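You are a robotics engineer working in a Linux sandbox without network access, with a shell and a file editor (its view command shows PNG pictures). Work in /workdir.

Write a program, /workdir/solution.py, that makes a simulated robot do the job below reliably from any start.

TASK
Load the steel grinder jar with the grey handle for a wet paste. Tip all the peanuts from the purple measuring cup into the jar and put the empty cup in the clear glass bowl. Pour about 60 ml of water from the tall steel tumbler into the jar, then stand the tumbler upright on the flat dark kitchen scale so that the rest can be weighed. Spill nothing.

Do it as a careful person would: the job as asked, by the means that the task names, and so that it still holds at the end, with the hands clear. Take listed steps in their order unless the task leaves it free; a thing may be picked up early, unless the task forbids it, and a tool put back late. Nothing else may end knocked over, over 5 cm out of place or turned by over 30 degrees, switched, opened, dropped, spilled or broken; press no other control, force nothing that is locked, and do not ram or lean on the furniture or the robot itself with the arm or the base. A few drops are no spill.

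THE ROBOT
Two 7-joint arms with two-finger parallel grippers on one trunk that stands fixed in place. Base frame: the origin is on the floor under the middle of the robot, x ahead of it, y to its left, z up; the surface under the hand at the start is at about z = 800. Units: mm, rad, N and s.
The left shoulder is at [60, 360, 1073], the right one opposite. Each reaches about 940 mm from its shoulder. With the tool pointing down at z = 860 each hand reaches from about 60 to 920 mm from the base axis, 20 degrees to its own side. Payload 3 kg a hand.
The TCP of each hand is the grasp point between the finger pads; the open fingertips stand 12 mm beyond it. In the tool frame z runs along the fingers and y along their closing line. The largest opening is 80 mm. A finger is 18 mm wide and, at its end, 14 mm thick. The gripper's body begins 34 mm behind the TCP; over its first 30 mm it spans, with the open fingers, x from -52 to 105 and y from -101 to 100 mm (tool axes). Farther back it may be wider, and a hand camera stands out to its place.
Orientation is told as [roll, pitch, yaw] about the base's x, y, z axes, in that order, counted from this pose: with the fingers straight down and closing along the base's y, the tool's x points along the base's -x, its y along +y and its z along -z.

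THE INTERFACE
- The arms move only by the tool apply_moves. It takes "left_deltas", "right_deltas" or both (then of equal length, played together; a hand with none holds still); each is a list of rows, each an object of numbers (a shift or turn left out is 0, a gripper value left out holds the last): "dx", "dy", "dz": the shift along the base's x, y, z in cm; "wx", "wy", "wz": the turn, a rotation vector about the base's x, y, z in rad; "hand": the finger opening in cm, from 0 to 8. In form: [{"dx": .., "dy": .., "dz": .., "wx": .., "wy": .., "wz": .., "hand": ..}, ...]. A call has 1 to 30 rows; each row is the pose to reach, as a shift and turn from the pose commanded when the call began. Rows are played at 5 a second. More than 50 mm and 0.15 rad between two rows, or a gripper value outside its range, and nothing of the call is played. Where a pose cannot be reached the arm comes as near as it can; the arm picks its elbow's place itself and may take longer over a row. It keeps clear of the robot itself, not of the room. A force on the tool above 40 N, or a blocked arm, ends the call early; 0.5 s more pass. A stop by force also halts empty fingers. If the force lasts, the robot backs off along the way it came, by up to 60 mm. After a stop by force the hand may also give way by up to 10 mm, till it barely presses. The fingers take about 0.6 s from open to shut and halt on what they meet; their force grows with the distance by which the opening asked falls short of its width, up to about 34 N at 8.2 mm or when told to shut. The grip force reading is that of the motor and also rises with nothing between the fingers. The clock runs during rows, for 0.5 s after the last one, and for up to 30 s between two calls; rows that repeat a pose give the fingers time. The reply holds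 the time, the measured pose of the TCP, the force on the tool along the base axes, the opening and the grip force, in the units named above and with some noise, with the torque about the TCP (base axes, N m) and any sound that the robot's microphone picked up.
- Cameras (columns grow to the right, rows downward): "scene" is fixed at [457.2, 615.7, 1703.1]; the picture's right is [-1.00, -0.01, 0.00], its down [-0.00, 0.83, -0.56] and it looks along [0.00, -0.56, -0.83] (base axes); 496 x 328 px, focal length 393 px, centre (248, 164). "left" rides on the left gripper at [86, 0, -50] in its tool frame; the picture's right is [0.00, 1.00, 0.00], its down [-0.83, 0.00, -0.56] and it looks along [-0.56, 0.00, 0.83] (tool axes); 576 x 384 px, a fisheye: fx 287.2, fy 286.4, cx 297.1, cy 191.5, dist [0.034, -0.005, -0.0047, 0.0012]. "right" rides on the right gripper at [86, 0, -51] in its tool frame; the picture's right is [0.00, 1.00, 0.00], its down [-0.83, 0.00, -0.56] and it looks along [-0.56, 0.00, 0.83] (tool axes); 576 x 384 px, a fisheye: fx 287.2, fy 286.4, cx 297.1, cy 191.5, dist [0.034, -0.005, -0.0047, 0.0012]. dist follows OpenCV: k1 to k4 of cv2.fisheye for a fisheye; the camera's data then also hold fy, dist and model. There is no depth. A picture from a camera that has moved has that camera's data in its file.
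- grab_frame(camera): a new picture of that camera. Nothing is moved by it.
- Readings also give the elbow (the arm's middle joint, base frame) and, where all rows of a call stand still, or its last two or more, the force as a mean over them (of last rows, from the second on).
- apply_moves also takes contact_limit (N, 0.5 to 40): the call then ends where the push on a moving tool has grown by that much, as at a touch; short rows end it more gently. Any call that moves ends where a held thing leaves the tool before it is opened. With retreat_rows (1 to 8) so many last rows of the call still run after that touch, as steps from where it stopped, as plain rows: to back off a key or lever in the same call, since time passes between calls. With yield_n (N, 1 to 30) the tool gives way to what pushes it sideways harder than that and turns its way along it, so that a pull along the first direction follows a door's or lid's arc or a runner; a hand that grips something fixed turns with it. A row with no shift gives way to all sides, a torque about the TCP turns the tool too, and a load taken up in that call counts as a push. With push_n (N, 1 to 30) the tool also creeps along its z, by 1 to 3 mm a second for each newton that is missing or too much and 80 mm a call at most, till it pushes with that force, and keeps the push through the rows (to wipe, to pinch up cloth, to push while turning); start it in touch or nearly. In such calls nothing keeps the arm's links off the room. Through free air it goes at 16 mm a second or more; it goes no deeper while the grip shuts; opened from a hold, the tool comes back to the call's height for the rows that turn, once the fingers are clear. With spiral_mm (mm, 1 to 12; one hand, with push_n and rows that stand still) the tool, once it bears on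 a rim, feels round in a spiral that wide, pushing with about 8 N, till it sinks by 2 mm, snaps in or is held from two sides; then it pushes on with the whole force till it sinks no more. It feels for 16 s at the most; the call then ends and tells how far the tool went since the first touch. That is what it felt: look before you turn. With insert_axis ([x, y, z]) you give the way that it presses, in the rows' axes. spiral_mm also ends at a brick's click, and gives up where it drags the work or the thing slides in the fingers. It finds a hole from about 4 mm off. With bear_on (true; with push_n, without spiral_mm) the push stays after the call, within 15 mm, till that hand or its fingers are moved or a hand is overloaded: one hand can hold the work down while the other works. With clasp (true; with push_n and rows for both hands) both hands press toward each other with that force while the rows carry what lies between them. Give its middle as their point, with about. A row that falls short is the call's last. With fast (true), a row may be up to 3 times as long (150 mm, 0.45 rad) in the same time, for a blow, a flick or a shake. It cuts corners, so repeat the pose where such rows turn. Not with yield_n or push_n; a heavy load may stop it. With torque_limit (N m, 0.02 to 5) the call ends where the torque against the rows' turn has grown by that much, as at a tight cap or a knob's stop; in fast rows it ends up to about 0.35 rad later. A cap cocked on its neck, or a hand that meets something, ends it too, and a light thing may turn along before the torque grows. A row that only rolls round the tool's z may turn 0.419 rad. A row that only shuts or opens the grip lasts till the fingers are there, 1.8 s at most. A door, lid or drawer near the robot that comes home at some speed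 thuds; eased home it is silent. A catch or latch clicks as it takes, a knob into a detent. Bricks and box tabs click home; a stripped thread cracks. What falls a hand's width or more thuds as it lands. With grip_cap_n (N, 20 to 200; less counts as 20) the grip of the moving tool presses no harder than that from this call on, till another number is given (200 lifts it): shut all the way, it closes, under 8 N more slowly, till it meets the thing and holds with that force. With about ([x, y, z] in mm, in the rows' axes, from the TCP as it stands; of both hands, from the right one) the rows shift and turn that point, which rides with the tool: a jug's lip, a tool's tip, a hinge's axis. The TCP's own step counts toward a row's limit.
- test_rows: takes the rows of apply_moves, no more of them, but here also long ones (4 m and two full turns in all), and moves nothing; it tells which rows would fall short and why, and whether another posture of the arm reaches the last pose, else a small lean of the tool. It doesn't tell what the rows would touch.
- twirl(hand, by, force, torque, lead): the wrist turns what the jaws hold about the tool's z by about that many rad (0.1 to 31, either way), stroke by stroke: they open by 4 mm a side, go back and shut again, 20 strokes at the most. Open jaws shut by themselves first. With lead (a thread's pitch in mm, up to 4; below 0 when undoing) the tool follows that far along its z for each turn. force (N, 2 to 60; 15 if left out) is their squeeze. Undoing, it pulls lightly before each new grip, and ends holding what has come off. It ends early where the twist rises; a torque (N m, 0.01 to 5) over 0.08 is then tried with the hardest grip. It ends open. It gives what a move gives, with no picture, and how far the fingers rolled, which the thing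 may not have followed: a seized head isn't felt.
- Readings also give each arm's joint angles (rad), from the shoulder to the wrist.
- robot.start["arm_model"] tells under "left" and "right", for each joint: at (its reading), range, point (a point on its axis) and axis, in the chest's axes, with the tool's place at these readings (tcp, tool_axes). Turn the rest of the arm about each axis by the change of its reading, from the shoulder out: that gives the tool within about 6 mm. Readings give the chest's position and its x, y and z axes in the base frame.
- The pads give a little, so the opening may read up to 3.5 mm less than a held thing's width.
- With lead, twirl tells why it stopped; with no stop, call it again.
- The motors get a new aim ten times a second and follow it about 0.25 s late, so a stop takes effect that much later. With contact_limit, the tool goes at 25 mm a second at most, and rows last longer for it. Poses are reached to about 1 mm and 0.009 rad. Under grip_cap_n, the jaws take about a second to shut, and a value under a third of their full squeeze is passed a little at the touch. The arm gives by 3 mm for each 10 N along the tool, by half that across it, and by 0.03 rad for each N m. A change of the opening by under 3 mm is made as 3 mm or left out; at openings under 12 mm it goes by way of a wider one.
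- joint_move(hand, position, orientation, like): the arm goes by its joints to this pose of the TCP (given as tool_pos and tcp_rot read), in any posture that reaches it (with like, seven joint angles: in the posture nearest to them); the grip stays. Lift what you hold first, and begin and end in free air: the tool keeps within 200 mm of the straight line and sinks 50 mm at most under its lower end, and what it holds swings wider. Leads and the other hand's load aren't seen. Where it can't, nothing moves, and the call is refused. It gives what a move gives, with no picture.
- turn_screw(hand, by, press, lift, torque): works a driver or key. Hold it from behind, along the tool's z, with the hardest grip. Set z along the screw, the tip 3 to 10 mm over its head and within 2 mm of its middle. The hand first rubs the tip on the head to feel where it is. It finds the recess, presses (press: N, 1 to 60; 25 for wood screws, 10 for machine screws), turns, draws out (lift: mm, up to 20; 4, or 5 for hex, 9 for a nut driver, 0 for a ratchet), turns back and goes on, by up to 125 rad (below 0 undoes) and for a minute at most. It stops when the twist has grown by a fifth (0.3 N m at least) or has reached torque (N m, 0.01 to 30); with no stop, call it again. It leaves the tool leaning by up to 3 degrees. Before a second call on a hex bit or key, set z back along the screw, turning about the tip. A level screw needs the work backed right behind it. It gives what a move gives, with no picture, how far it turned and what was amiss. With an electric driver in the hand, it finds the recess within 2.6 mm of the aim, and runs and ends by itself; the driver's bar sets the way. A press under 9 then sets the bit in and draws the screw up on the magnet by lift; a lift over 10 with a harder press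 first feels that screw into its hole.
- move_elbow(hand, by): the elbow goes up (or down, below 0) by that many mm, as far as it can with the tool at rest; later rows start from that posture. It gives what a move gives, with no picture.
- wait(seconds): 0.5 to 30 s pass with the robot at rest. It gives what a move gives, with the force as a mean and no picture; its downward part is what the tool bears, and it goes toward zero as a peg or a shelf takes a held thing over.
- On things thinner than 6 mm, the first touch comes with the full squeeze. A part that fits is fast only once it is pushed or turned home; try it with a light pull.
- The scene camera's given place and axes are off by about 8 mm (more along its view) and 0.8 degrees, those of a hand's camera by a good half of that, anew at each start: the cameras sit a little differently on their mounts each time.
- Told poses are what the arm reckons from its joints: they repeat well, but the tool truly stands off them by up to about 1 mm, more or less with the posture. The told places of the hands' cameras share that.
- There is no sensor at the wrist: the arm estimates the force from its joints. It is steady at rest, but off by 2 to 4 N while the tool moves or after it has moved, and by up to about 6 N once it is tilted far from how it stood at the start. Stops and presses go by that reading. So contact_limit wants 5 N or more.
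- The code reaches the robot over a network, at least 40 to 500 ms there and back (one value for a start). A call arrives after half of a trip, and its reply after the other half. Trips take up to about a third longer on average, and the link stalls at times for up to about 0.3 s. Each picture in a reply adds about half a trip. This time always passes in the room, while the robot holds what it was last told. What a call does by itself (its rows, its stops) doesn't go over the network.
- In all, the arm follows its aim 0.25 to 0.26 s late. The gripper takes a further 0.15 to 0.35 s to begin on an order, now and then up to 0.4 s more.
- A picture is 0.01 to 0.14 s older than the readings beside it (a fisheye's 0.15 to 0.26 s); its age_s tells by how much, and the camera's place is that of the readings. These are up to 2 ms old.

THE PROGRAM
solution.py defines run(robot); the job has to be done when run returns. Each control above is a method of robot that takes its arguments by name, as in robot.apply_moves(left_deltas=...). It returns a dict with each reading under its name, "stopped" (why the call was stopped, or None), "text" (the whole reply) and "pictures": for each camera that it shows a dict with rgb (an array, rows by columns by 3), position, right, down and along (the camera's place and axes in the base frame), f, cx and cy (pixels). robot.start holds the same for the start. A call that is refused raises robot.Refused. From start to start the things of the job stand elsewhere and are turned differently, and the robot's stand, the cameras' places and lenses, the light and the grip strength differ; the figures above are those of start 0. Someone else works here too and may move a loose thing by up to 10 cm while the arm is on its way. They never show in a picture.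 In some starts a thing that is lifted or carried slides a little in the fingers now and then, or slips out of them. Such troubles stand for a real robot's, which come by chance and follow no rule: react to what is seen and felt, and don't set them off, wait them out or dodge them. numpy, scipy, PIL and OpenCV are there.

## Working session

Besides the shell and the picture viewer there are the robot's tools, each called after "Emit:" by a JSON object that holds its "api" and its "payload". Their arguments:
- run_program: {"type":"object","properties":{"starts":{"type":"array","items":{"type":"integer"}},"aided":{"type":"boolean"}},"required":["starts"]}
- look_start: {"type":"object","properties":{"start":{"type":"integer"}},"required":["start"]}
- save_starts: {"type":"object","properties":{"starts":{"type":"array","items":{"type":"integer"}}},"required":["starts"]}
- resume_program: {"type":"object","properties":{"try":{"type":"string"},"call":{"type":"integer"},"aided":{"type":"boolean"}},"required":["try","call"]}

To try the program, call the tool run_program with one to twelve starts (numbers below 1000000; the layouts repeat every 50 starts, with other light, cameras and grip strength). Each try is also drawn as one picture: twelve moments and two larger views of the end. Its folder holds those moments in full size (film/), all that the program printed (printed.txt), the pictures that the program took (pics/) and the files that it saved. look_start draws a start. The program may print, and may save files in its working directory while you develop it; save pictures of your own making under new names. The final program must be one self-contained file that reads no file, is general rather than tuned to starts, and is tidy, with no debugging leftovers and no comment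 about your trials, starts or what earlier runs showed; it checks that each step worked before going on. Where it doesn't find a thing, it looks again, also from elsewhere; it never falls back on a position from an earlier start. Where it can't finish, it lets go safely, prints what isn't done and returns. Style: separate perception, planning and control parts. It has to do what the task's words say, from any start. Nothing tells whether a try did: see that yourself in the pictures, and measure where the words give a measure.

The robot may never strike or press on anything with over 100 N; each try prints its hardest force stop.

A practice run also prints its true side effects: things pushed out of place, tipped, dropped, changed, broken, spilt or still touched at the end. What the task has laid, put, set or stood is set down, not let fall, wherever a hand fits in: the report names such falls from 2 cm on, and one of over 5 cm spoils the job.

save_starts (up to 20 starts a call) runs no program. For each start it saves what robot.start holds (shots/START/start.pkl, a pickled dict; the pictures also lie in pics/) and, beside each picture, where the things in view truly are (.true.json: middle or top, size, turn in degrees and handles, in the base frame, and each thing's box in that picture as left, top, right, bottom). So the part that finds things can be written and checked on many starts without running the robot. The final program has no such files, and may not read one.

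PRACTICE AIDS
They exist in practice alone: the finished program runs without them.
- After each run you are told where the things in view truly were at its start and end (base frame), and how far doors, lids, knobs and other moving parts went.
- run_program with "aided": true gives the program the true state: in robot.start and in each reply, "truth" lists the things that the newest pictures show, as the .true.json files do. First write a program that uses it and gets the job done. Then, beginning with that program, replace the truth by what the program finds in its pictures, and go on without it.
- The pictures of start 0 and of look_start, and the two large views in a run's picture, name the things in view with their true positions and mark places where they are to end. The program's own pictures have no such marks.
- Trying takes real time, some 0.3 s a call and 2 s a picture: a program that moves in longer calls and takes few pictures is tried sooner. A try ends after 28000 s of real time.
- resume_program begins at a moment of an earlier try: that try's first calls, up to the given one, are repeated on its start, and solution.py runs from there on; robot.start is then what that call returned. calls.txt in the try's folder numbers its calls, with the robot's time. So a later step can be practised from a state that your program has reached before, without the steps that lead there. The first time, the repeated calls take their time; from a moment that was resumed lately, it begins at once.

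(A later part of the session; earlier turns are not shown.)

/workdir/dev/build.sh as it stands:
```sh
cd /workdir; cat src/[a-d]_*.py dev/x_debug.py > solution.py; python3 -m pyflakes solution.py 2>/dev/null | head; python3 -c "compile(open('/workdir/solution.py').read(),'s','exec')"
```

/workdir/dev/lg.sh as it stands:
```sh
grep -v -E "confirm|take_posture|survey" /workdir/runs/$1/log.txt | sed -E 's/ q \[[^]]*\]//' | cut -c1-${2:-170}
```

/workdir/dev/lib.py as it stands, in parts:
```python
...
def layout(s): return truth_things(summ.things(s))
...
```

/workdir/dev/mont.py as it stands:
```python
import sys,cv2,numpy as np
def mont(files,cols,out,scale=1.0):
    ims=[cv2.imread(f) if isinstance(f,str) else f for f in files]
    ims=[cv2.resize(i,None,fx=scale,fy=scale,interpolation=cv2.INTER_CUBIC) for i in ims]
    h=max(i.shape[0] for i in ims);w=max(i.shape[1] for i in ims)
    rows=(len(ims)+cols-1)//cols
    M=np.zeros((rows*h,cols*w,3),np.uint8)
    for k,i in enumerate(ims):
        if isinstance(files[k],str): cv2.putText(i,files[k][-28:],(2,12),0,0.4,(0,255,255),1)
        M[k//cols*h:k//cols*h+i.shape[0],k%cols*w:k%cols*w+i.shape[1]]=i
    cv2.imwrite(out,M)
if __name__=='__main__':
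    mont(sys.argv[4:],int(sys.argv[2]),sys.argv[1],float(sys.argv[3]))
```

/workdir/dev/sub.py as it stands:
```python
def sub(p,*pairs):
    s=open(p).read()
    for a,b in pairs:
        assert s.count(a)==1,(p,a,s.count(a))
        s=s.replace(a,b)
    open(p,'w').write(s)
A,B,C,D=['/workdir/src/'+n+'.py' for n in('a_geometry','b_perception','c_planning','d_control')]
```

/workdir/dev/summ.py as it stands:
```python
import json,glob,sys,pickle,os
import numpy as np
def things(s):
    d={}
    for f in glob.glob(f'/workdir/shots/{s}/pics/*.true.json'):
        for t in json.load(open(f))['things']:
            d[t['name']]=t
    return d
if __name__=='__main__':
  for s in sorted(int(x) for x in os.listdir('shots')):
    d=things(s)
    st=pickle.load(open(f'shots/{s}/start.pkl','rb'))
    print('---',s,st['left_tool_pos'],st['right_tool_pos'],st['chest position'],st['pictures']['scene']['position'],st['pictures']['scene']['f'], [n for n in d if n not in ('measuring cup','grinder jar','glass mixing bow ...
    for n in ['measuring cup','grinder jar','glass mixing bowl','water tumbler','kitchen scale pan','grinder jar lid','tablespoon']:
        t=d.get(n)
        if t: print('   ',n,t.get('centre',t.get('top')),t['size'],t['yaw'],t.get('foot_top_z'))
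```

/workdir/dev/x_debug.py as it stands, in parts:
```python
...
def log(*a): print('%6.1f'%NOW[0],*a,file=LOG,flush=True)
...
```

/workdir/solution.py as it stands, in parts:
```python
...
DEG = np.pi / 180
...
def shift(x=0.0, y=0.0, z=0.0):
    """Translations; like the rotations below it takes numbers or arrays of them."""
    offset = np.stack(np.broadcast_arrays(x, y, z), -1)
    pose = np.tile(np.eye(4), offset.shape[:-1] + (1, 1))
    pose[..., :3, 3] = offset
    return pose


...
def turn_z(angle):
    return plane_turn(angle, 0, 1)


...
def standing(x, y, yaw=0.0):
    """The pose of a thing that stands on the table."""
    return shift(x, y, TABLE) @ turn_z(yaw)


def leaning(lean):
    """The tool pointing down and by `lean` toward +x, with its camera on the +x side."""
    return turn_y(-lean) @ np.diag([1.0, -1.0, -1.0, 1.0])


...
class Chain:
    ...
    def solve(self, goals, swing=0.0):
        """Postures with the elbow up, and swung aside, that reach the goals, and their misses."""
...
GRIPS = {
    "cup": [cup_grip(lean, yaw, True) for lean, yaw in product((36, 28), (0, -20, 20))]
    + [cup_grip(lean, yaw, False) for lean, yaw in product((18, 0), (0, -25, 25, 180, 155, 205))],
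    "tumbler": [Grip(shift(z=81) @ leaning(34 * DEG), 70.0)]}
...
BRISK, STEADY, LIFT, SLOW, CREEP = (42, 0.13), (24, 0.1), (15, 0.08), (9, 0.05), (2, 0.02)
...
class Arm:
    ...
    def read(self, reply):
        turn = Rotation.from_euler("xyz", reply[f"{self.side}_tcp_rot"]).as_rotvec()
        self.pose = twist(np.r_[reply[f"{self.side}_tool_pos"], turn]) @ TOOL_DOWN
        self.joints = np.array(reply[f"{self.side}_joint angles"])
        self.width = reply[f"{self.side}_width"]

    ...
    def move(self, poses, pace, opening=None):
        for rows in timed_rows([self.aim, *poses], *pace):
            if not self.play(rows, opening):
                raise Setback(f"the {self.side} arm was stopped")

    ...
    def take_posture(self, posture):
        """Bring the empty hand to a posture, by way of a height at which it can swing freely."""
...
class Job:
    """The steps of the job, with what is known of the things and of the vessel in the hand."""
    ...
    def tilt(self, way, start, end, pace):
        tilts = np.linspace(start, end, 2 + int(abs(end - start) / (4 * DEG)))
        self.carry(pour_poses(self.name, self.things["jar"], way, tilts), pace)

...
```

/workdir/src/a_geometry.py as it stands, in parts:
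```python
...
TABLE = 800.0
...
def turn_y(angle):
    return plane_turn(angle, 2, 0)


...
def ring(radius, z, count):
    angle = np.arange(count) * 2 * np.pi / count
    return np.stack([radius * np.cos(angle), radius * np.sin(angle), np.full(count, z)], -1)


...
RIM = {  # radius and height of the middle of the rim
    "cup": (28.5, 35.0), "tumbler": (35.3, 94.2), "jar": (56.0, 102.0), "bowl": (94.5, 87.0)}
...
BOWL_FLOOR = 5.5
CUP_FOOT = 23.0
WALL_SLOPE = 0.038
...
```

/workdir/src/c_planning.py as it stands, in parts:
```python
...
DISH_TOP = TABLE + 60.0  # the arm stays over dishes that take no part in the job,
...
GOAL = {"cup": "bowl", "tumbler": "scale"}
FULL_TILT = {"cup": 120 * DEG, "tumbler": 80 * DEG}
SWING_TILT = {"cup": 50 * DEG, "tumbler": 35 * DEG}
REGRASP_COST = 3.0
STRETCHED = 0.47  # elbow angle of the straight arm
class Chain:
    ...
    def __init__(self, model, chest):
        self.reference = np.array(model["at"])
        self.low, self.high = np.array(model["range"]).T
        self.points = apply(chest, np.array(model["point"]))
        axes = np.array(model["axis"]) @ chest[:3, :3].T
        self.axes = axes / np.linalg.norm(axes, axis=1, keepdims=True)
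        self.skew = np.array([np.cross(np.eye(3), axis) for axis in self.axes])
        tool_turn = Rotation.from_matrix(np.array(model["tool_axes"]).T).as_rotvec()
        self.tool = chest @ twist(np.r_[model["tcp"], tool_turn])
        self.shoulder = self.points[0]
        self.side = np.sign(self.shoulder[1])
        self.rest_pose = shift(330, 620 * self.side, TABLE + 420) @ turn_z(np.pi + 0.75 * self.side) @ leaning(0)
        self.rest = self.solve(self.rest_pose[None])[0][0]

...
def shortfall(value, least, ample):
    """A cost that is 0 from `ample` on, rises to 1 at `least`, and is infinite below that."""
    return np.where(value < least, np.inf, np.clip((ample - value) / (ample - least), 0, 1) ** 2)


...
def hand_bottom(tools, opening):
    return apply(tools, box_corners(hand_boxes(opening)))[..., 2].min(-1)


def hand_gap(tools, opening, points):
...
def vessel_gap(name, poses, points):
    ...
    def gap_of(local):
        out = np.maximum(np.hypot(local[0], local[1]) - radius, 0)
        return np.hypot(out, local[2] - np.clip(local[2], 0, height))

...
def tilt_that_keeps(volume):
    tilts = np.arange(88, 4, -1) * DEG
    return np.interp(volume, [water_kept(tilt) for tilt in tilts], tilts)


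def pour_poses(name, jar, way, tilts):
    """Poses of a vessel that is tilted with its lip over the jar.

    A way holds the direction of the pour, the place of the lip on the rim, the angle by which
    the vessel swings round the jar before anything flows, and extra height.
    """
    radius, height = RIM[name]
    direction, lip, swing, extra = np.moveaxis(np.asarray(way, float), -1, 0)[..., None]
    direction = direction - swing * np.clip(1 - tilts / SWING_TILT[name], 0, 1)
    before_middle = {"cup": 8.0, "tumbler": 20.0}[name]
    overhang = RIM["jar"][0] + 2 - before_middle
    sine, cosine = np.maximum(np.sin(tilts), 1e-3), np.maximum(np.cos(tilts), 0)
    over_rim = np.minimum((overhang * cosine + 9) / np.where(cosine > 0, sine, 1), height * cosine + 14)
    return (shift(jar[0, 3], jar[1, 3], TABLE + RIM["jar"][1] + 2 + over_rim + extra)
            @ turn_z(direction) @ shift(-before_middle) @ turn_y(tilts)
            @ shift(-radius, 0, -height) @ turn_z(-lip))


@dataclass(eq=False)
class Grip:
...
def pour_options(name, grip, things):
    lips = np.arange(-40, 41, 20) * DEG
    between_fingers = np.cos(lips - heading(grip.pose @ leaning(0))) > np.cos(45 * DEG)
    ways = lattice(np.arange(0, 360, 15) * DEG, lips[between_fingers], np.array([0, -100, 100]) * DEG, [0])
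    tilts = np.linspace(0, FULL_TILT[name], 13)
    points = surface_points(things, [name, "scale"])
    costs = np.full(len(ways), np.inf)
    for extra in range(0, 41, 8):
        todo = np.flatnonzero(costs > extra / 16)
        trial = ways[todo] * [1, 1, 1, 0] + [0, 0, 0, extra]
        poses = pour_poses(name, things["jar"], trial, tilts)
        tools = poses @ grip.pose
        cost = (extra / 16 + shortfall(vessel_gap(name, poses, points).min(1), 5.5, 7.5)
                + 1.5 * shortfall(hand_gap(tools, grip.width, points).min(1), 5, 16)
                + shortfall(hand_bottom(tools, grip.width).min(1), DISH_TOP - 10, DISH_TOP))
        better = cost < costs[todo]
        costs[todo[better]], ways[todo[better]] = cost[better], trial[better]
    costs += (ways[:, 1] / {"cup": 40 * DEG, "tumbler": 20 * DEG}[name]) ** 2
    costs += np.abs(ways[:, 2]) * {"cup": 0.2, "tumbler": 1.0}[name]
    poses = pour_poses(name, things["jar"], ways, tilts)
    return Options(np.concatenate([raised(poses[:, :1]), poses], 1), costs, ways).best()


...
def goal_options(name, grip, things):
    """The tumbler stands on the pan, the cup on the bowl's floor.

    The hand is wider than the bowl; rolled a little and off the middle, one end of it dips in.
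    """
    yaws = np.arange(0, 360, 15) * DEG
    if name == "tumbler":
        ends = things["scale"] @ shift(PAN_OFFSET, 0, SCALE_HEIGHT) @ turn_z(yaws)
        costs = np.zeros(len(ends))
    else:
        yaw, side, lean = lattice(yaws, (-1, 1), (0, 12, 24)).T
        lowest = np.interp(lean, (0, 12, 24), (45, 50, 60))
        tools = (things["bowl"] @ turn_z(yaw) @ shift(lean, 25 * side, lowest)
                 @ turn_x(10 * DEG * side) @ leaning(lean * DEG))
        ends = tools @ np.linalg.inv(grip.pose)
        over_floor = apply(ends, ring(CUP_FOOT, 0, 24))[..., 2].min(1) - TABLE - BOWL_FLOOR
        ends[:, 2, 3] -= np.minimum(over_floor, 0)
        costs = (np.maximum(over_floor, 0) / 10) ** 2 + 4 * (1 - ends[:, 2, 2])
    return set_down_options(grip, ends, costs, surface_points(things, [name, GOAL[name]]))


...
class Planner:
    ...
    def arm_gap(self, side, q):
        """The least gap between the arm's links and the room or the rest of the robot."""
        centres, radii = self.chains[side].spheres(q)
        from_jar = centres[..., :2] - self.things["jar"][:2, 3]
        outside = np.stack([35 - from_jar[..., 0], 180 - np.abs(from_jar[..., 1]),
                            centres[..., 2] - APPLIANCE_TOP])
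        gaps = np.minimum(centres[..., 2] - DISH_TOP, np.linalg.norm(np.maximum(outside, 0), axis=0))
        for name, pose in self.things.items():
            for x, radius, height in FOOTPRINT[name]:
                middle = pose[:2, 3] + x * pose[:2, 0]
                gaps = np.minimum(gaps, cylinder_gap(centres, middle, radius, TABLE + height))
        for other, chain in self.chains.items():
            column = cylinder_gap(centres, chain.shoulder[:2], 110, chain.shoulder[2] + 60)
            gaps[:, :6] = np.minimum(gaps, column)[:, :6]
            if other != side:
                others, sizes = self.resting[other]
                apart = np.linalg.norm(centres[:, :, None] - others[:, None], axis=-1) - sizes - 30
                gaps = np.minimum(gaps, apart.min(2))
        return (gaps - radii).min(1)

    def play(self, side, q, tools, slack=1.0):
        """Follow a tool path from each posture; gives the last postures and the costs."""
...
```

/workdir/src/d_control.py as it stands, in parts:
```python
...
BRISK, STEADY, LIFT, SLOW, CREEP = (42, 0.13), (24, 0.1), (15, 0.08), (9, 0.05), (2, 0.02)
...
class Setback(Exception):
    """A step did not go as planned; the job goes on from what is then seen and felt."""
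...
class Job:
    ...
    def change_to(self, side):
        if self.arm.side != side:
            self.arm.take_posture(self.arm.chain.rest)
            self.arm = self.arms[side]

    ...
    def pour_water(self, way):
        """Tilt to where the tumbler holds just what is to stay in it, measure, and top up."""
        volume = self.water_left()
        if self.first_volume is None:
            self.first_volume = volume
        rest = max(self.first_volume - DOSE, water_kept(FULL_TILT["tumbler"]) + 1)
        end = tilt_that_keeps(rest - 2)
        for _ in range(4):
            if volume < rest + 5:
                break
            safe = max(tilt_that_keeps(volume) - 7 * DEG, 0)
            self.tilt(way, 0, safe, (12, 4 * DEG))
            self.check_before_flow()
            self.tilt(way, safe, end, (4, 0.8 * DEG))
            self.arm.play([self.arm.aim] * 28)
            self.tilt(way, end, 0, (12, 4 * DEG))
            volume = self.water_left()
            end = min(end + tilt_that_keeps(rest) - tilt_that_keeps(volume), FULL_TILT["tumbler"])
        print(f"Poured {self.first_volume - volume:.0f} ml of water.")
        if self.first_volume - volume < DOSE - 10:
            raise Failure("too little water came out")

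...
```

View /tmp/m1.png

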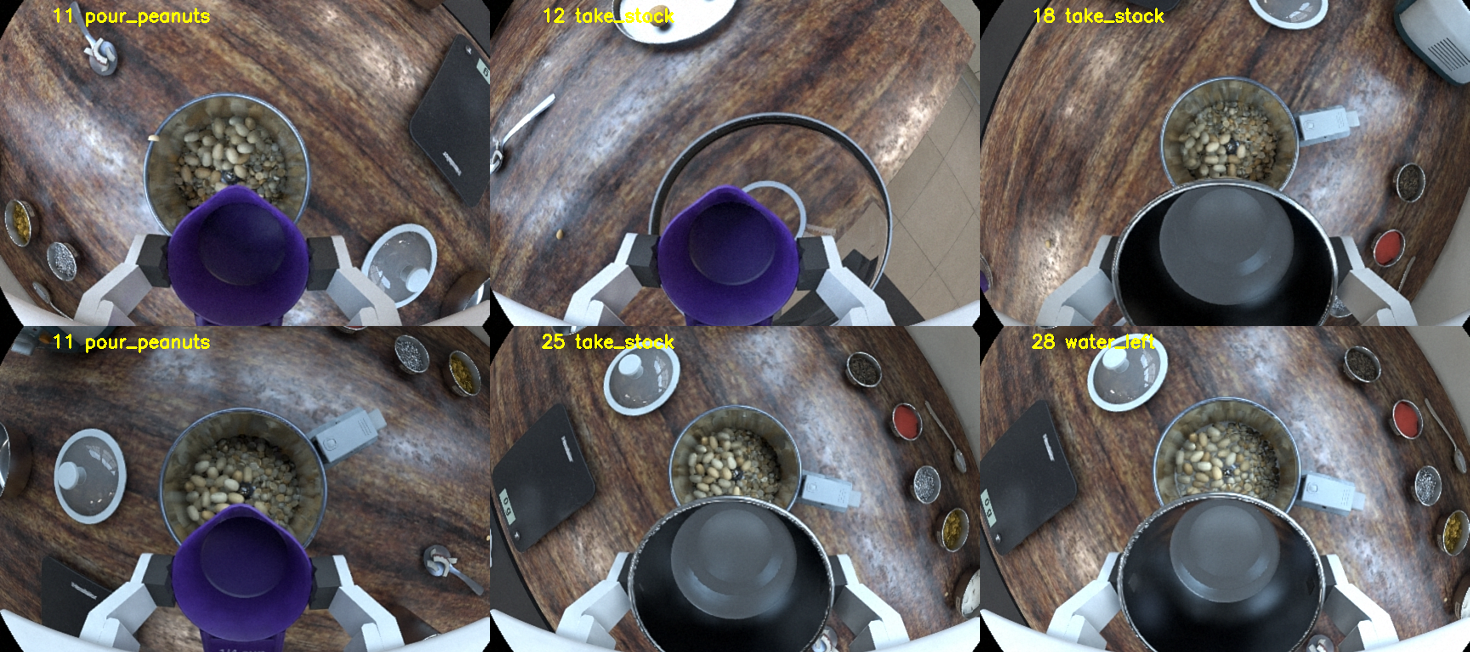

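```bash
cd /workdir && python3 - <<'EOF'
import sys;sys.path.insert(0,'dev')
from lib import *
z=lambda a,f:cv2.resize(a,None,fx=f,fy=f,interpolation=cv2.INTER_CUBIC)
ims=[z(cv2.imread(sorted(glob.glob(f'/workdir/runs/{s}/film/*.png'))[-1])[190:310,370:530],3.5) for s in ('016_start4','010_start4')]
cv2.imwrite('/tmp/m1.png',np.hstack(ims))
seen={}
for s in range(20):
    d=summ.things(s);sc=layout(s)['scale'][:3,3]
    for k,t in d.items():
        if 'centre' in t and 'size' in t: seen.setdefault(k,[]).append((tuple((np.array(t['centre'])-sc)[:2].round().tolist()),tuple(t['size'])))
for k,v in seen.items(): print(k,len(v),list(set(v))[:2])
EOF
sh dev/lg.sh 016_start4 | grep -A12 "PIC 26" | cut -c1-130
```

```text
measuring cup 20 [((-93.0, -379.0), (129.0, 58.0, 35.0)), ((116.0, -360.0), (129.0, 58.0, 35.0))]
grinder jar 20 [((325.0, -166.0), (177.0, 131.0, 112.0)), ((323.0, -131.0), (177.0, 131.0, 112.0))]
glass mixing bowl 20 [((-69.0, -680.0), (193.0, 193.0, 89.0)), ((-30.0, -723.0), (193.0, 193.0, 89.0))]
water tumbler 20 [((187.0, -86.0), (72.0, 72.0, 95.0)), ((-117.0, -165.0), (72.0, 72.0, 95.0))]
coconut slice 10 [((280.0, -440.0), (52.0, 18.0, 10.0)), ((264.0, -428.0), (31.0, 10.0, 9.0))]
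tablespoon 11 [((261.0, -495.0), (190.0, 40.0, 18.0))]
grinder jar lid 9 [((235.0, 35.0), (119.0, 119.0, 47.0))]
kitchen scale 11 [((0.0, 0.0), (170.0, 220.0, 18.0))]
steel bowl 2 [((205.0, 200.0), (116.0, 116.0, 55.0))]
small steel plate 1 [((215.0, -800.0), (170.0, 166.0, 19.0))]
mixer grinder 1 [((478.0, 170.0), (188.0, 192.0, 152.0))]
 278.6 PIC 26 ['water_left', 'pour_water'] ([668.0, 94.0, 988.0], -80.0, 0)
 278.6 measure_water [] (<668.1 91.9 941.2 yaw 60.0 tilt 0.8>, 156.39) ((0.70, 0.96), 0.97, (0.70, 0.91), 0.97) 
 283.2   tilt<pour_water l [666.7, 94.6, 967.9] w 69.4 F [0.7, -1.8, -1.2] 
 284.6 PIC 27 ['check_before_flow', 'pour_water'] ([655.0, 75.0, 944.0], -69.0, 48)
 284.6 held_pose ['tumbler'] <638.1 44.1 913.4 yaw 59.8 tilt 48.4> ((0.71, 0.89)) rel <1.0 0.2 -0.1 yaw 0.0 tilt 0.0>
 290.5   tilt<pour_water l [669.7, 101.6, 958.6] w 69.4 F [0.5, -3.8, -0.7] 
 296.8   pour_water l [669.8, 101.5, 958.7] w 69.4 F [0.5, -3.8, -0.6] 
 301.3   tilt<pour_water l [665.7, 93.5, 998.5] w 68.9 F [1.2, 0.0, -3.7] 
 302.7 PIC 28 ['water_left', 'pour_water'] ([667.0, 97.0, 965.0], -77.0, 1)
 302.7 measure_water [] (<668.0 95.0 918.9 yaw 60.0 tilt -0.2>, 99.29) ((0.71, 1.00), 0.94, (0.71, 1.00), 0.96) 
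 304.8    l [666.4, 94.5, 1019.6] w 68.9 F [1.1, -1.1, -4.0] 
 304.8 route ['left'] Route 0.2 <422.0 300.0 818.0 yaw 105.0 tilt 0.0> [ 0.7  -0.28 -0.29  2.5  -0.54  1.36 -0.64] () 
 308.7    l [421.6, 297.6, 1019.6] w 68.9 F [1.2, -0.4, -2.0] 
```

View /tmp/m1.png

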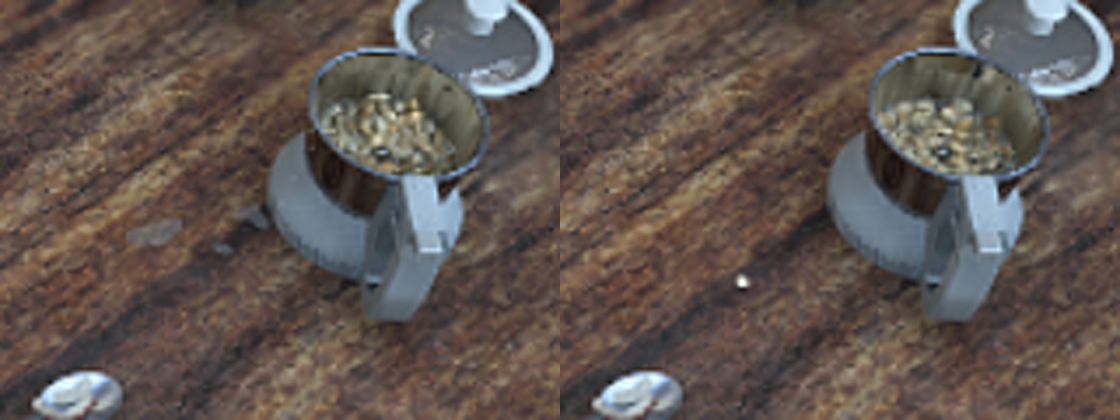

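```bash
cd /workdir && grep -n "" runs/016_start4/calls.txt | sed -n '122,132p' | cut -c1-120; cat > dev/x_watch.py <<'EOF'
import pickle
def run(robot):
    job=Job(robot);L,R=job.arms['left'],job.arms['right']
    job.name='tumbler';job.grip=GRIPS['tumbler'][0];job.things={'jar':standing(693,142)}
    goal=shift(735,15,935)@turn_z(-70*DEG)@leaning(-28*DEG)
    q,m=R.chain.solve(goal[None]);print(q,m)
    way=np.array([60*DEG,0,0,0])
    job.tilt(way,0,48*DEG,(12,4*DEG))
    goal2=shift(700,-200,1110)@turn_z(-70*DEG)@leaning(-28*DEG)
    R.take_posture(R.chain.solve(goal2[None])[0][0])
    R.move([shift(10,-100,0)@goal,shift(10,-30,0)@goal],STEADY)
    P=[]
    def snap():
        r=robot.grab_frame(camera='right');P.append((r['time_s'],r['pictures']['right']['rgb']))
    snap()
    job.tilt(way,48*DEG,69*DEG,(4,0.8*DEG))
    for i in range(10):
        snap()
        if i>2: robot.wait(seconds=0.5)
    job.tilt(way,69*DEG,48*DEG,(12,4*DEG))
    snap()
    pickle.dump(P,open('p.pkl','wb'))
EOF
cat src/[a-d]_*.py dev/x_watch.py > solution.py
```

```text
122:122 275.4 s apply_moves
123:123 276.9 s wait
124:124 277.1 s grab_frame
125:125 278.6 s wait
126:126 278.8 s grab_frame
127:127 283.2 s apply_moves
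128:128 284.6 s wait
129:129 284.8 s grab_frame
130:130 290.5 s apply_moves
131:131 296.8 s apply_moves
132:132 301.3 s apply_moves
```

Emit:
{"api": "resume_program", "payload": {"try": "016_start4", "call": 126}}

```text
start 4: the program crashed; ended at 291 s after 4 calls; force stops 0; side effects: water tumbler tipped; water tumbler is still touched; picture: runs/017_start4/film.png
truly, at the start (base frame, mm): measuring cup middle [408.0, -16.0, 817.0], turned -59.0 degrees; grinder jar middle [710.0, 126.0, 856.0], turned 137.0 degrees; glass mixing bowl middle [399.0, -455.0, 844.0], turned 118.0 degrees; water tumbler middle [580.0, -97.0, 848.0], turned -95.0 degrees; kitchen scale pan top [428.0, 300.0, 818.0], turned -90.0 degrees; tablespoon middle [671.0, -195.0, 809.0], turned -101.0 degrees; kitchen scale middle [410.0, 300.0, 809.0], turned -90.0 degrees; coconut slice middle [679.0, -139.0, 811.0], turned -102.0 degrees; coconut slice middle [690.0, -139.0, 808.0], turned -101.0 degrees; coconut slice middle [674.0, -128.0, 806.0], turned -101.0 degrees; kitchen scale tare button middle [324.0, 245.0, 819.0], slid to -0.0 (shut 0.0, open 2.0); lid latch middle [763.0, 77.0, 904.0], slid to 0.0 (shut 0.0, open 9.0); jar spindle middle [693.0, 142.0, 831.0], turned to -0.0 degrees (shut 0.0, open 360.0); grinder jar lid middle [645.0, 335.0, 823.0], turned -90.0 degrees
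truly, at the end (base frame, mm): measuring cup middle [413.0, -457.0, 824.0], turned -28.0 degrees; grinder jar middle [710.0, 126.0, 856.0], turned 137.0 degrees; glass mixing bowl middle [399.0, -455.0, 844.0], turned 117.0 degrees; water tumbler middle [654.0, 75.0, 944.0], turned -68.0 degrees; kitchen scale pan top [428.0, 300.0, 818.0], turned -90.0 degrees; lid latch middle [763.0, 77.0, 904.0], slid to 0.0 (shut 0.0, open 9.0); jar spindle middle [693.0, 142.0, 831.0], turned to -0.0 degrees (shut 0.0, open 360.0); coconut slice middle [674.0, -128.0, 806.0], turned -101.0 degrees; coconut slice middle [690.0, -139.0, 808.0], turned -101.0 degrees; coconut slice middle [679.0, -139.0, 811.0], turned -102.0 degrees; salt bowl middle [928.0, -5.0, 811.0], turned -90.0 degrees; tablespoon middle [671.0, -195.0, 809.0], turned -101.0 degrees; chana dal bowl middle [950.0, -100.0, 813.0], turned -90.0 degrees; chilli powder bowl middle [945.0, 90.0, 811.0], turned -90.0 degrees; grinder jar lid middle [645.0, 335.0, 823.0], turned -90.0 degrees; cumin bowl middle [925.0, 185.0, 811.0], turned -90.0 degrees
truly, parts that move: kitchen scale tare button slides from 0 (shut) to 2 (open) mm: -0 at the start, -0 to -0 on the way, -0 at the end; lid latch slides from 0 (shut) to 9 (open) mm: 0 at the start, 0 to 0 on the way, 0 at the end; jar spindle turns from 0 (shut) to 360 (open) degrees: -0 at the start, -0 to -0 on the way, -0 at the end; pulse button slides from 0 (shut) to 4 (open) mm: -0 at the start, -0 to -0 on the way, -0 at the end; drive coupler turns from 0 (shut) to 360 (open) degrees: -0 at the start, -0 to -0 on the way, -0 at the end; speed dial turns from 0 (shut) to 135 (open) degrees: 0 at the start, 0 to 0 on the way, 0 at the end
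[[ 0.34430031  0.86913753  0.09674986  1.14909565  0.45895591  1.13901523
  -1.71190064]] [2.68683688e-13]
Traceback (most recent call last):
  File "solution.py", line 1536, in run
    snap()
    ~~~~^^
  File "solution.py", line 1535, in snap
    r=robot.grab_frame(camera='right');P.append((r['time_s'],r['pictures']['right']['rgb']))
                                                 ~^^^^^^^^^^
KeyError: 'time_s'
```

```bash
cd /workdir && python3 - <<'EOF'
s=open('dev/x_watch.py').read().replace("r['time_s']","0")
s=s.replace("""    job.tilt(way,48*DEG,69*DEG,(4,0.8*DEG))
    for i in range(10):
        snap()
        if i>2:""","""    job.tilt(way,48*DEG,60*DEG,(4,0.8*DEG));snap();snap()
    job.tilt(way,60*DEG,69*DEG,(4,0.8*DEG))
    for i in range(8):
        snap()
        if i>0:""")
open('dev/x_watch.py','w').write(s)
EOF
cat src/[a-d]_*.py dev/x_watch.py > solution.py
```

```text
(no output)
```

Emit:
{"api": "resume_program", "payload": {"try": "016_start4", "call": 126}}

```text
start 4: the program ran to its end; ended at 312 s after 25 calls; force stops 0; side effects: water tumbler tipped; water tumbler is still touched; picture: runs/018_start4/film.png
truly, at the start (base frame, mm): measuring cup middle [408.0, -16.0, 817.0], turned -59.0 degrees; grinder jar middle [710.0, 126.0, 856.0], turned 137.0 degrees; glass mixing bowl middle [399.0, -455.0, 844.0], turned 118.0 degrees; water tumbler middle [580.0, -97.0, 848.0], turned -95.0 degrees; kitchen scale pan top [428.0, 300.0, 818.0], turned -90.0 degrees; tablespoon middle [671.0, -195.0, 809.0], turned -101.0 degrees; kitchen scale middle [410.0, 300.0, 809.0], turned -90.0 degrees; coconut slice middle [679.0, -139.0, 811.0], turned -102.0 degrees; coconut slice middle [690.0, -139.0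, 808.0], turned -101.0 degrees; coconut slice middle [674.0, -128.0, 806.0], turned -101.0 degrees; kitchen scale tare button middle [324.0, 245.0, 819.0], slid to -0.0 (shut 0.0, open 2.0); lid latch middle [763.0, 77.0, 904.0], slid to 0.0 (shut 0.0, open 9.0); jar spindle middle [693.0, 142.0, 831.0], turned to -0.0 degrees (shut 0.0, open 360.0); grinder jar lid middle [645.0, 335.0, 823.0], turned -90.0 degrees
truly, at the end (base frame, mm): measuring cup middle [413.0, -457.0, 824.0], turned -28.0 degrees; grinder jar middle [710.0, 126.0, 856.0], turned 137.0 degrees; glass mixing bowl middle [399.0, -455.0, 844.0], turned 117.0 degrees; water tumbler middle [654.0, 76.0, 944.0], turned -68.0 degrees; kitchen scale pan top [428.0, 300.0, 818.0], turned -90.0 degrees; lid latch middle [763.0, 77.0, 904.0], slid to 0.0 (shut 0.0, open 9.0); jar spindle middle [693.0, 142.0, 831.0], turned to -0.0 degrees (shut 0.0, open 360.0); coconut slice middle [674.0, -128.0, 806.0], turned -101.0 degrees; coconut slice middle [690.0, -139.0, 808.0], turned -101.0 degrees; coconut slice middle [679.0, -139.0, 811.0], turned -102.0 degrees; salt bowl middle [928.0, -5.0, 811.0], turned -90.0 degrees; tablespoon middle [671.0, -195.0, 809.0], turned -101.0 degrees; chana dal bowl middle [950.0, -100.0, 813.0], turned -90.0 degrees; chilli powder bowl middle [945.0, 90.0, 811.0], turned -90.0 degrees; grinder jar lid middle [645.0, 335.0, 823.0], turned -90.0 degrees; cumin bowl middle [925.0, 185.0, 811.0], turned -90.0 degrees
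truly, parts that move: kitchen scale tare button slides from 0 (shut) to 2 (open) mm: -0 at the start, -0 to -0 on the way, -0 at the end; lid latch slides from 0 (shut) to 9 (open) mm: 0 at the start, 0 to 0 on the way, 0 at the end; jar spindle turns from 0 (shut) to 360 (open) degrees: -0 at the start, -0 to -0 on the way, -0 at the end; pulse button slides from 0 (shut) to 4 (open) mm: -0 at the start, -0 to -0 on the way, -0 at the end
[[ 0.34430031  0.86913753  0.09674986  1.14909565  0.45895591  1.13901523
  -1.71190064]] [2.68683688e-13]
```

```bash
cd /workdir && tail -26 runs/018_start4/calls.txt | tr '\n' ';'; python3 - <<'EOF'
import pickle,cv2,numpy as np
P=pickle.load(open('runs/018_start4/p.pkl','rb'))
ims=[cv2.resize(np.asarray(p[1],np.uint8)[20:300,130:430,::-1],None,fx=1.2,fy=1.2,interpolation=cv2.INTER_CUBIC) for p in P]
cv2.imwrite('/tmp/m1.png',np.vstack([np.hstack(ims[i:i+4]) for i in (0,4,8)]))
EOF
```

```text
126 278.8 s grab_frame;127 282.9 s apply_moves;128 286.3 s joint_move;129 289.8 s apply_moves;130 290.0 s grab_frame;131 294.4 s apply_moves;132 294.6 s grab_frame;133 294.9 s grab_frame;134 298.5 s apply_moves;135 298.7 s grab_frame;136 299.0 s grab_frame;137 300.3 s wait;138 300.5 s grab_frame;139 301.8 s wait;140 302.0 s grab_frame;141 303.3 s wait;142 303.5 s grab_frame;143 304.8 s wait;144 304.9 s grab_frame;145 306.2 s wait;146 306.4 s grab_frame;147 307.7 s wait;148 307.9 s grab_frame;149 309.2 s wait;150 311.5 s apply_moves;151 311.7 s grab_frame;
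```

View /tmp/m1.png

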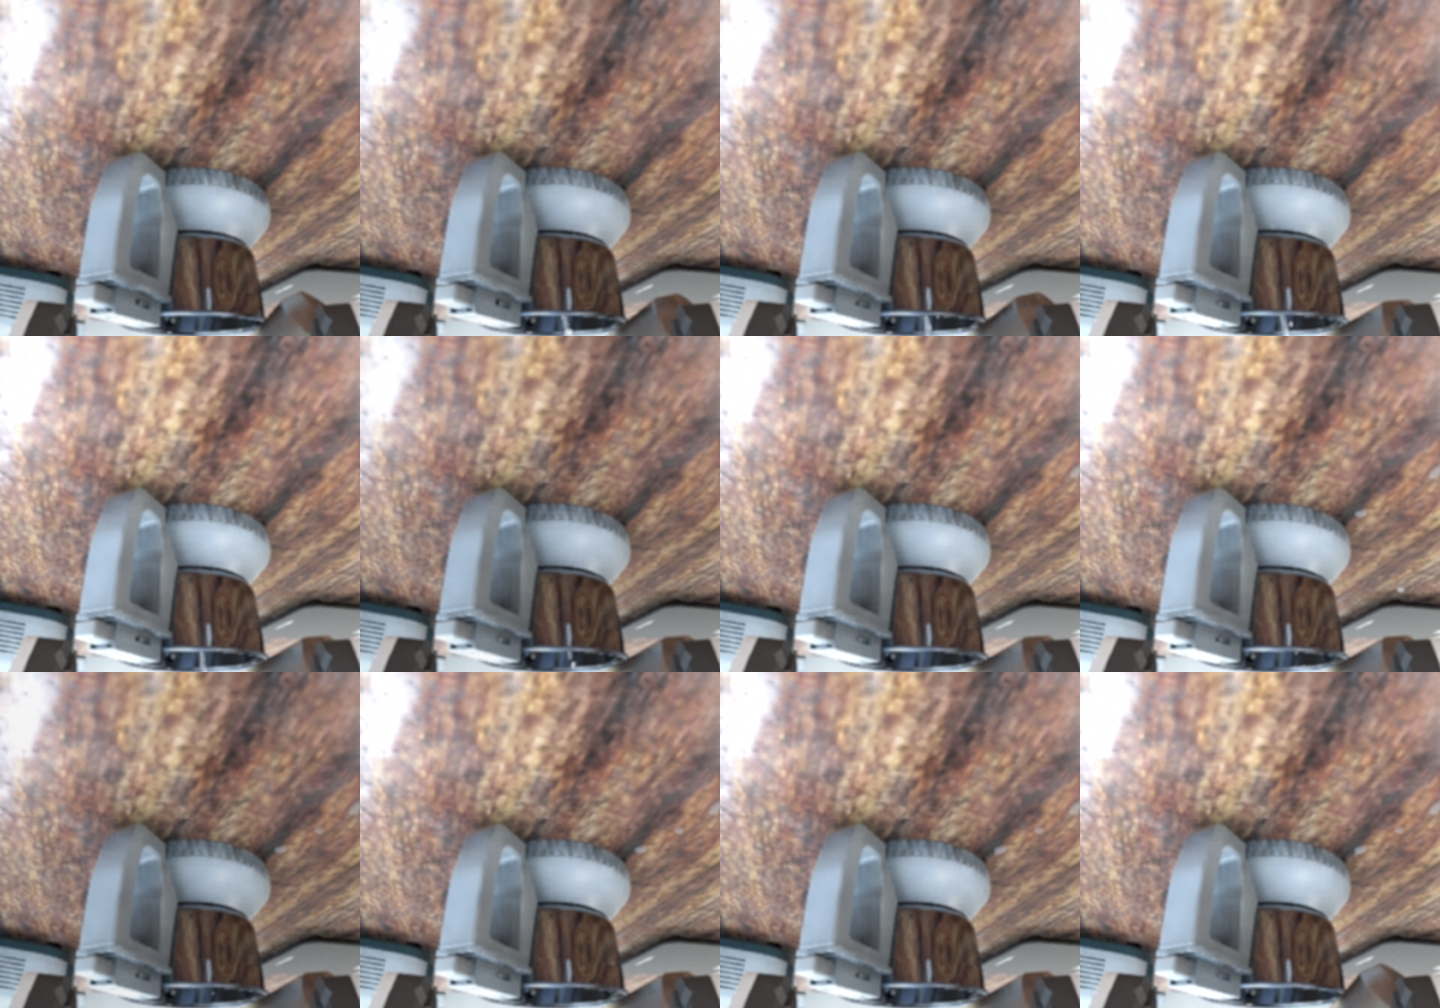

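```bash
cd /workdir && python3 - <<'EOF'
import pickle,cv2,numpy as np
P=pickle.load(open('runs/018_start4/p.pkl','rb'))
ims=[cv2.resize(np.asarray(P[i][1],np.uint8)[110:384,220:500,::-1][::-1,::-1],None,fx=1.3,fy=1.3,interpolation=cv2.INTER_CUBIC) for i in (1,3,5,6,7,8,9,10)]
cv2.imwrite('/tmp/m1.png',np.vstack([np.hstack(ims[i:i+4]) for i in (0,4)]))
EOF
```

```text
(no output)
```

View /tmp/m1.png

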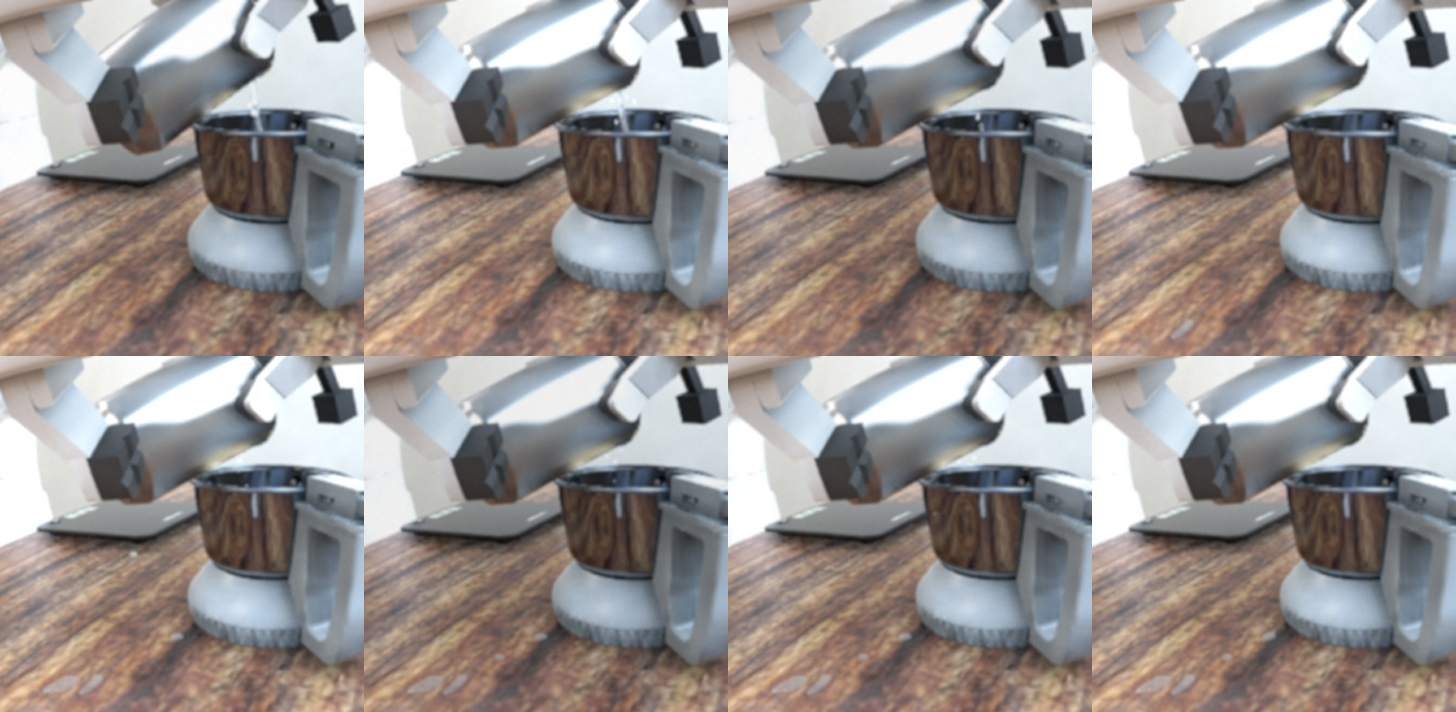

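```bash
cd /workdir && python3 - <<'EOF'
import sys;sys.path.insert(0,'dev')
from sub import *
s=open(C).read()
a=s.index('    before_middle = {"cup"');b=s.index('@dataclass(eq=False)')
s=s[:a]+'''    marks, ahead, over_rim = np.transpose(LIP_PATH[name])
    ahead, over_rim = np.interp(tilts / DEG, marks, ahead), np.interp(tilts / DEG, marks, over_rim)
    return (shift(jar[0, 3], jar[1, 3], TABLE + RIM["jar"][1] + 2 + over_rim + extra)
            @ turn_z(direction) @ shift(ahead) @ turn_y(tilts) @ shift(-radius, 0, -height) @ turn_z(-lip))


'''+s[b:]
open(C,'w').write(s)
sub(C,('''FULL_TILT = {"cup": 120 * DEG, "tumbler": 80 * DEG}
''','''# For each tilt in degrees, the lip's place beyond the jar's middle and over its rim. Peanuts are
# let out low so that nothing jumps; water runs back under the lip, so that reaches far in.
LIP_PATH = {
    "cup": [(0, -8, 49), (45, -8, 25), (70, -6, 0), (85, -6, -8), (108, -6, -8), (116, -5, -3)],
    "tumbler": [(0, 0, 109), (20, 0, 103), (40, 0, 84), (50, 0, 61), (60, 0, 44), (70, 0, 31), (80, 0, 20)]}
FULL_TILT = {name: path[-1][0] * DEG for name, path in LIP_PATH.items()}
'''),
('''        out = np.maximum(np.hypot(local[0], local[1]) - radius, 0)''','''        wall = np.interp(local[2], (0, height), (FOOT[name], radius))
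        out = np.maximum(np.hypot(local[0], local[1]) - wall, 0)'''),
('ring(CUP_FOOT, 0, 24)','ring(FOOT["cup"], 0, 24)'),
('''    for extra in range(0, 41, 8):
        todo = np.flatnonzero(costs > extra / 16)''','''    for extra in range(0, 41, 8):
        todo = np.flatnonzero(costs > extra / 8)'''),
('cost = (extra / 16 + ','cost = (extra / 8 + '),
('''1.5 * shortfall(hand_gap(tools, grip.width, points).min(1), 5, 16)
                + shortfall(hand_bottom(tools, grip.width).min(1), DISH_TOP - 10, DISH_TOP))''','''shortfall(hand_gap(tools, grip.width, points).min(1), 5, 10)
                + shortfall(hand_bottom(tools, grip.width).min(1) - TABLE, 26, 30))'''),
('sizes - 30','sizes - 45'),
('shift(330, 620 * self.side, TABLE + 420) @ turn_z(np.pi + 0.75 * self.side)','shift(270, 670 * self.side, TABLE + 420) @ turn_z(np.pi + 0.95 * self.side)'),
)
sub(A,('CUP_FOOT = 23.0','FOOT = {"cup": 23.0, "tumbler": 32.0}  # radius'))
sub(D,('''            self.tilt(way, safe, end, (4, 0.8 * DEG))
            self.arm.play([self.arm.aim] * 28)
            self.tilt(way, end, 0, (12, 4 * DEG))
''','''            stroke = water_stroke(safe, end)
            if not self.arm.play(pour_poses("tumbler", self.things["jar"], way, stroke) @ self.grip.pose):
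                raise Setback("the pour was stopped")
            self.tilt(way, stroke[-1], 0, (12, 4 * DEG))
'''),('end = tilt_that_keeps(rest - 2)','end = min(tilt_that_keeps(rest - LAG), FULL_TILT["tumbler"])'),('rest + 5','rest + 6'))
sub(C,('''def pour_poses(''','''def water_stroke(start, end):
    """The tilts, row by row, of one pour that is cut off before the stream thins to a dribble."""
    count = int(np.clip((end - start) / (1.2 * DEG), 4, 21))
    return np.r_[np.linspace(start, end, count + 1)[1:], [end] * 4, end - np.array([3, 8, 13, 17, 19]) * DEG]


def pour_poses('''),('REGRASP_COST = 3.0','LAG = 14.0  # the water that is still about to flow when a pour is cut off\nREGRASP_COST = 3.0'))
EOF
(python3 dev/tp.py 0 10 > /tmp/a.txt & python3 dev/tp.py 10 20 > /tmp/b.txt; wait; cat /tmp/a.txt /tmp/b.txt)
```

```text
0 | l lean36 yaw-0 c2.6 pour[120, 0, 100, 0]1.3 goal0.9 | l lean34 yaw-0 c0.5 pour[45, 0, 0, 0]0.3 goal0.2 18s
1 | l lean36 yaw-0 c4.3 pour[240, 0, 0, 0]2.4 goal0.9 | l lean34 yaw-0 c0.5 pour[60, 0, 0, 0]0.3 goal0.2 19s
2 | l lean36 yaw-0 c7.7 pour[105, 0, 100, 8]2.8 goal3.9 | l lean34 yaw-0 c0.6 pour[75, 0, 0, 0]0.4 goal0.2 21s
3 | l lean36 yaw-0 c7.3 pour[120, 0, 100, 0]1.9 table1.9 | r lean28 yaw-0 c1.0 goal0.8 | l lean34 yaw-0 c0.9 pour[255, 0, 0, 0]0.5 goal0.2 22s
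4 | l lean36 yaw-0 c6.6 pour[120, 0, 100, 0]1.2 table1.8 | r lean28 yaw-0 c1.2 goal1.0 | l lean34 yaw-0 c0.4 pour[60, 0, 0, 0]0.2 goal0.2 23s
5 | l lean36 yaw-0 c4.7 pour[105, 0, 100, 0]2.9 goal1.0 | l lean34 yaw-0 c2.1 pour[75, 20, 0, 0]1.6 goal0.2 17s
6 | r lean36 yaw-0 c6.0 pour[270, -20, -100, 16]4.1 goal1.2 | l lean34 yaw-0 c5.1 pour[60, 40, 0, 0]4.6 goal0.2 19s
7 | r lean36 yaw-0 c4.1 pour[240, 0, -100, 0]1.2 goal2.0 | l lean34 yaw-0 c1.2 pour[60, 0, 0, 0]0.8 goal0.3 17s
8 | l lean36 yaw-0 c7.3 pour[105, 0, 100, 0]1.9 table2.0 | r lean28 yaw-0 c1.0 goal0.8 | l lean34 yaw-0 c0.5 pour[60, 0, 0, 0]0.3 goal0.2 25s
9 | l lean36 yaw-0 c6.1 pour[105, 0, 100, 0]2.4 goal1.8 | l lean34 yaw-0 c2.6 pour[60, 20, 0, 0]1.9 goal0.2 21s
10 | r lean0 yaw155 c0.5 table2.5 | l lean36 yaw-0 c2.1 pour[120, 0, 0, 0]0.8 goal0.9 | l lean34 yaw-0 c0.5 pour[45, 0, 0, 0]0.3 goal0.2 36s
11 | r lean36 yaw-0 c9.4 pour[240, 0, -100, 8]5.4 goal2.2 | r lean34 yaw-0 c1.4 pour[300, -20, 0, 0]1.2 goal0.1 20s
12 | l lean36 yaw-20 c9.7 pour[105, 0, 100, 16]3.9 table2.1 | r lean28 yaw-0 c0.9 goal0.8 | l lean34 yaw-0 c3.5 pour[75, 20, 0, 0]2.3 goal0.4 21s
13 | l lean28 yaw-20 c7.3 pour[240, 0, 0, 16]5.2 goal0.8 | l lean34 yaw-0 c0.6 pour[45, 0, 0, 0]0.3 goal0.2 21s
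14 | l lean28 yaw20 c5.3 pour[105, 20, 100, 16]3.7 goal0.8 | l lean34 yaw-0 c0.6 pour[60, 0, 0, 0]0.3 goal0.2 17s
15 | l lean36 yaw-0 c8.9 pour[105, 0, 100, 8]3.3 table1.8 | r lean28 yaw-0 c1.3 goal1.1 | l lean34 yaw-0 c0.4 pour[60, 0, 0, 0]0.2 goal0.2 25s
16 | l lean36 yaw-0 c2.9 pour[120, 0, 100, 0]1.0 goal1.3 | l lean34 yaw-0 c0.5 pour[60, 0, 0, 0]0.3 goal0.2 17s
17 | l lean36 yaw-0 c3.8 pour[105, 0, 100, 0]1.3 goal1.6 | r lean34 yaw-0 c0.4 pour[300, 0, 0, 0]0.2 goal0.1 9s
18 | l lean28 yaw20 c5.1 pour[120, 20, 100, 16]3.6 goal0.8 | l lean34 yaw-0 c0.6 pour[75, 0, 0, 0]0.3 goal0.2 15s
19 | l lean36 yaw-0 c4.4 pour[255, 0, 0, 0]2.3 goal0.9 | l lean34 yaw-0 c0.5 pour[75, 0, 0, 0]0.3 goal0.2 19s
```

```bash
cd /workdir && cat >> dev/x_debug.py <<'EOF'
INS=[]
def inspect(job,raw,scale=False):
    job.change_to('left');a=job.arm
    P=[shift(650,y,TABLE+300)@turn_z(-90*DEG)@leaning(34*DEG) for y in (270,30,-170)]
    a.take_posture(a.chain.solve(P[0][None])[0][0])
    if scale: P.append(shift(*(job.things['scale'][:2,3]-[75,0]),TABLE+200)@turn_z(-90*DEG)@leaning(34*DEG))
    for p in P:
        a.move([p],BRISK);raw.wait(seconds=0.7);INS.append(raw.grab_frame(camera='left')['pictures']['left']['rgb'])
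    pickle.dump(INS,open('ins.pkl','wb'))
_survey=Job.survey
def survey(self):
    _survey(self)
    if not INS: inspect(self,self.arm.robot.r)
Job.survey=survey
_finish=Job.finish
def finish(self):
    _finish(self)
    try: inspect(self,self.arm.robot.r,True);self.arm.take_posture(self.arm.chain.rest)
    except Exception as e: log('inspect failed',e)
Job.finish=finish
EOF
cat > dev/sp.py <<'EOF'
"before/after difference: crops of every new speck, and the scale's display"
import sys,pickle,cv2,glob,numpy as np,re
from scipy import ndimage
rows=[]
for d in sorted(sum((glob.glob(f'/workdir/runs/{a}*') for a in sys.argv[1:]),[])):
    try: I=[np.asarray(x,np.uint8)[...,::-1].copy() for x in pickle.load(open(d+'/ins.pkl','rb'))]
    except Exception as e: print(d,e);continue
    if len(I)<6: print(d,'incomplete');continue
    crops=[]
    for k in range(3):
        a,b=[cv2.GaussianBlur(cv2.cvtColor(x,cv2.COLOR_BGR2GRAY).astype(np.float32),(0,0),1.0) for x in (I[k],I[k+3])]
        W=np.eye(2,3,dtype=np.float32)
        try: cv2.findTransformECC(b[:230,60:520],a[:230,60:520],W,cv2.MOTION_TRANSLATION)
        except Exception: pass
        fl=cv2.calcOpticalFlowFarneback(b,a,None,.5,2,61,3,5,1.1,0)
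        fl=np.stack([cv2.resize(ndimage.median_filter(fl[::8,::8,i],15),a.shape[::-1]) for i in (0,1)],-1)
        mp=(np.stack(np.meshgrid(np.arange(576),np.arange(384)),-1)+fl).astype(np.float32)
        a=cv2.remap(a,mp,None,cv2.INTER_LINEAR,borderMode=cv2.BORDER_REPLICATE)
        df=np.log(b+20)-np.log(a+20);df-=cv2.resize(ndimage.median_filter(df[::4,::4],15),a.shape[::-1])
        lab,n=ndimage.label(ndimage.binary_dilation(np.abs(df)>.11,iterations=3))
        for j,sl in enumerate(ndimage.find_objects(lab)):
            m=lab[sl]==j+1;size=(np.abs(df[sl])*m>.11).sum();pk=(df[sl]*m).max();ng=-(df[sl]*m).min()
            if max(m.shape)>36 or size<4 or pk<.14 or ng>max(.8*pk,.12): continue
            y,x=[(s.start+s.stop)//2 for s in sl]
            cr=lambda im:cv2.resize(cv2.getRectSubPix(im,(28,28),(x,y)),(56,56),interpolation=cv2.INTER_CUBIC)
            crops.append((pk*size,np.vstack([cr(I[k]),cr(I[k+3])]),(k,x,y,int(size))))
    crops.sort(key=lambda c:-c[0])
    row=np.zeros((116,1100,3),np.uint8)
    if len(I)>6: row[:112,:150]=cv2.resize(I[6][130:250,217:377],(150,112),interpolation=cv2.INTER_CUBIC)
    for i,c in enumerate(crops[:15]): row[:112,160+i*60:216+i*60]=c[1]
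    cv2.putText(row,d.split('/')[-1],(2,12),0,.45,(0,255,255),1)
    rows.append(row);L=open(d+'/log.txt').read()
    print(d.split('/')[-1],[re.sub(r'\s+',' ',x) for x in re.findall(r"route \['.*Route \S+ \[([^\]]*)\]",L)],re.findall(r'measure_water.*?>, ([\d.]+)',L),[c[2] for c in crops[:5]])
cv2.imwrite('/tmp/m1.png',np.vstack(rows))
EOF
sh dev/build.sh
```

```text
(no output)
```

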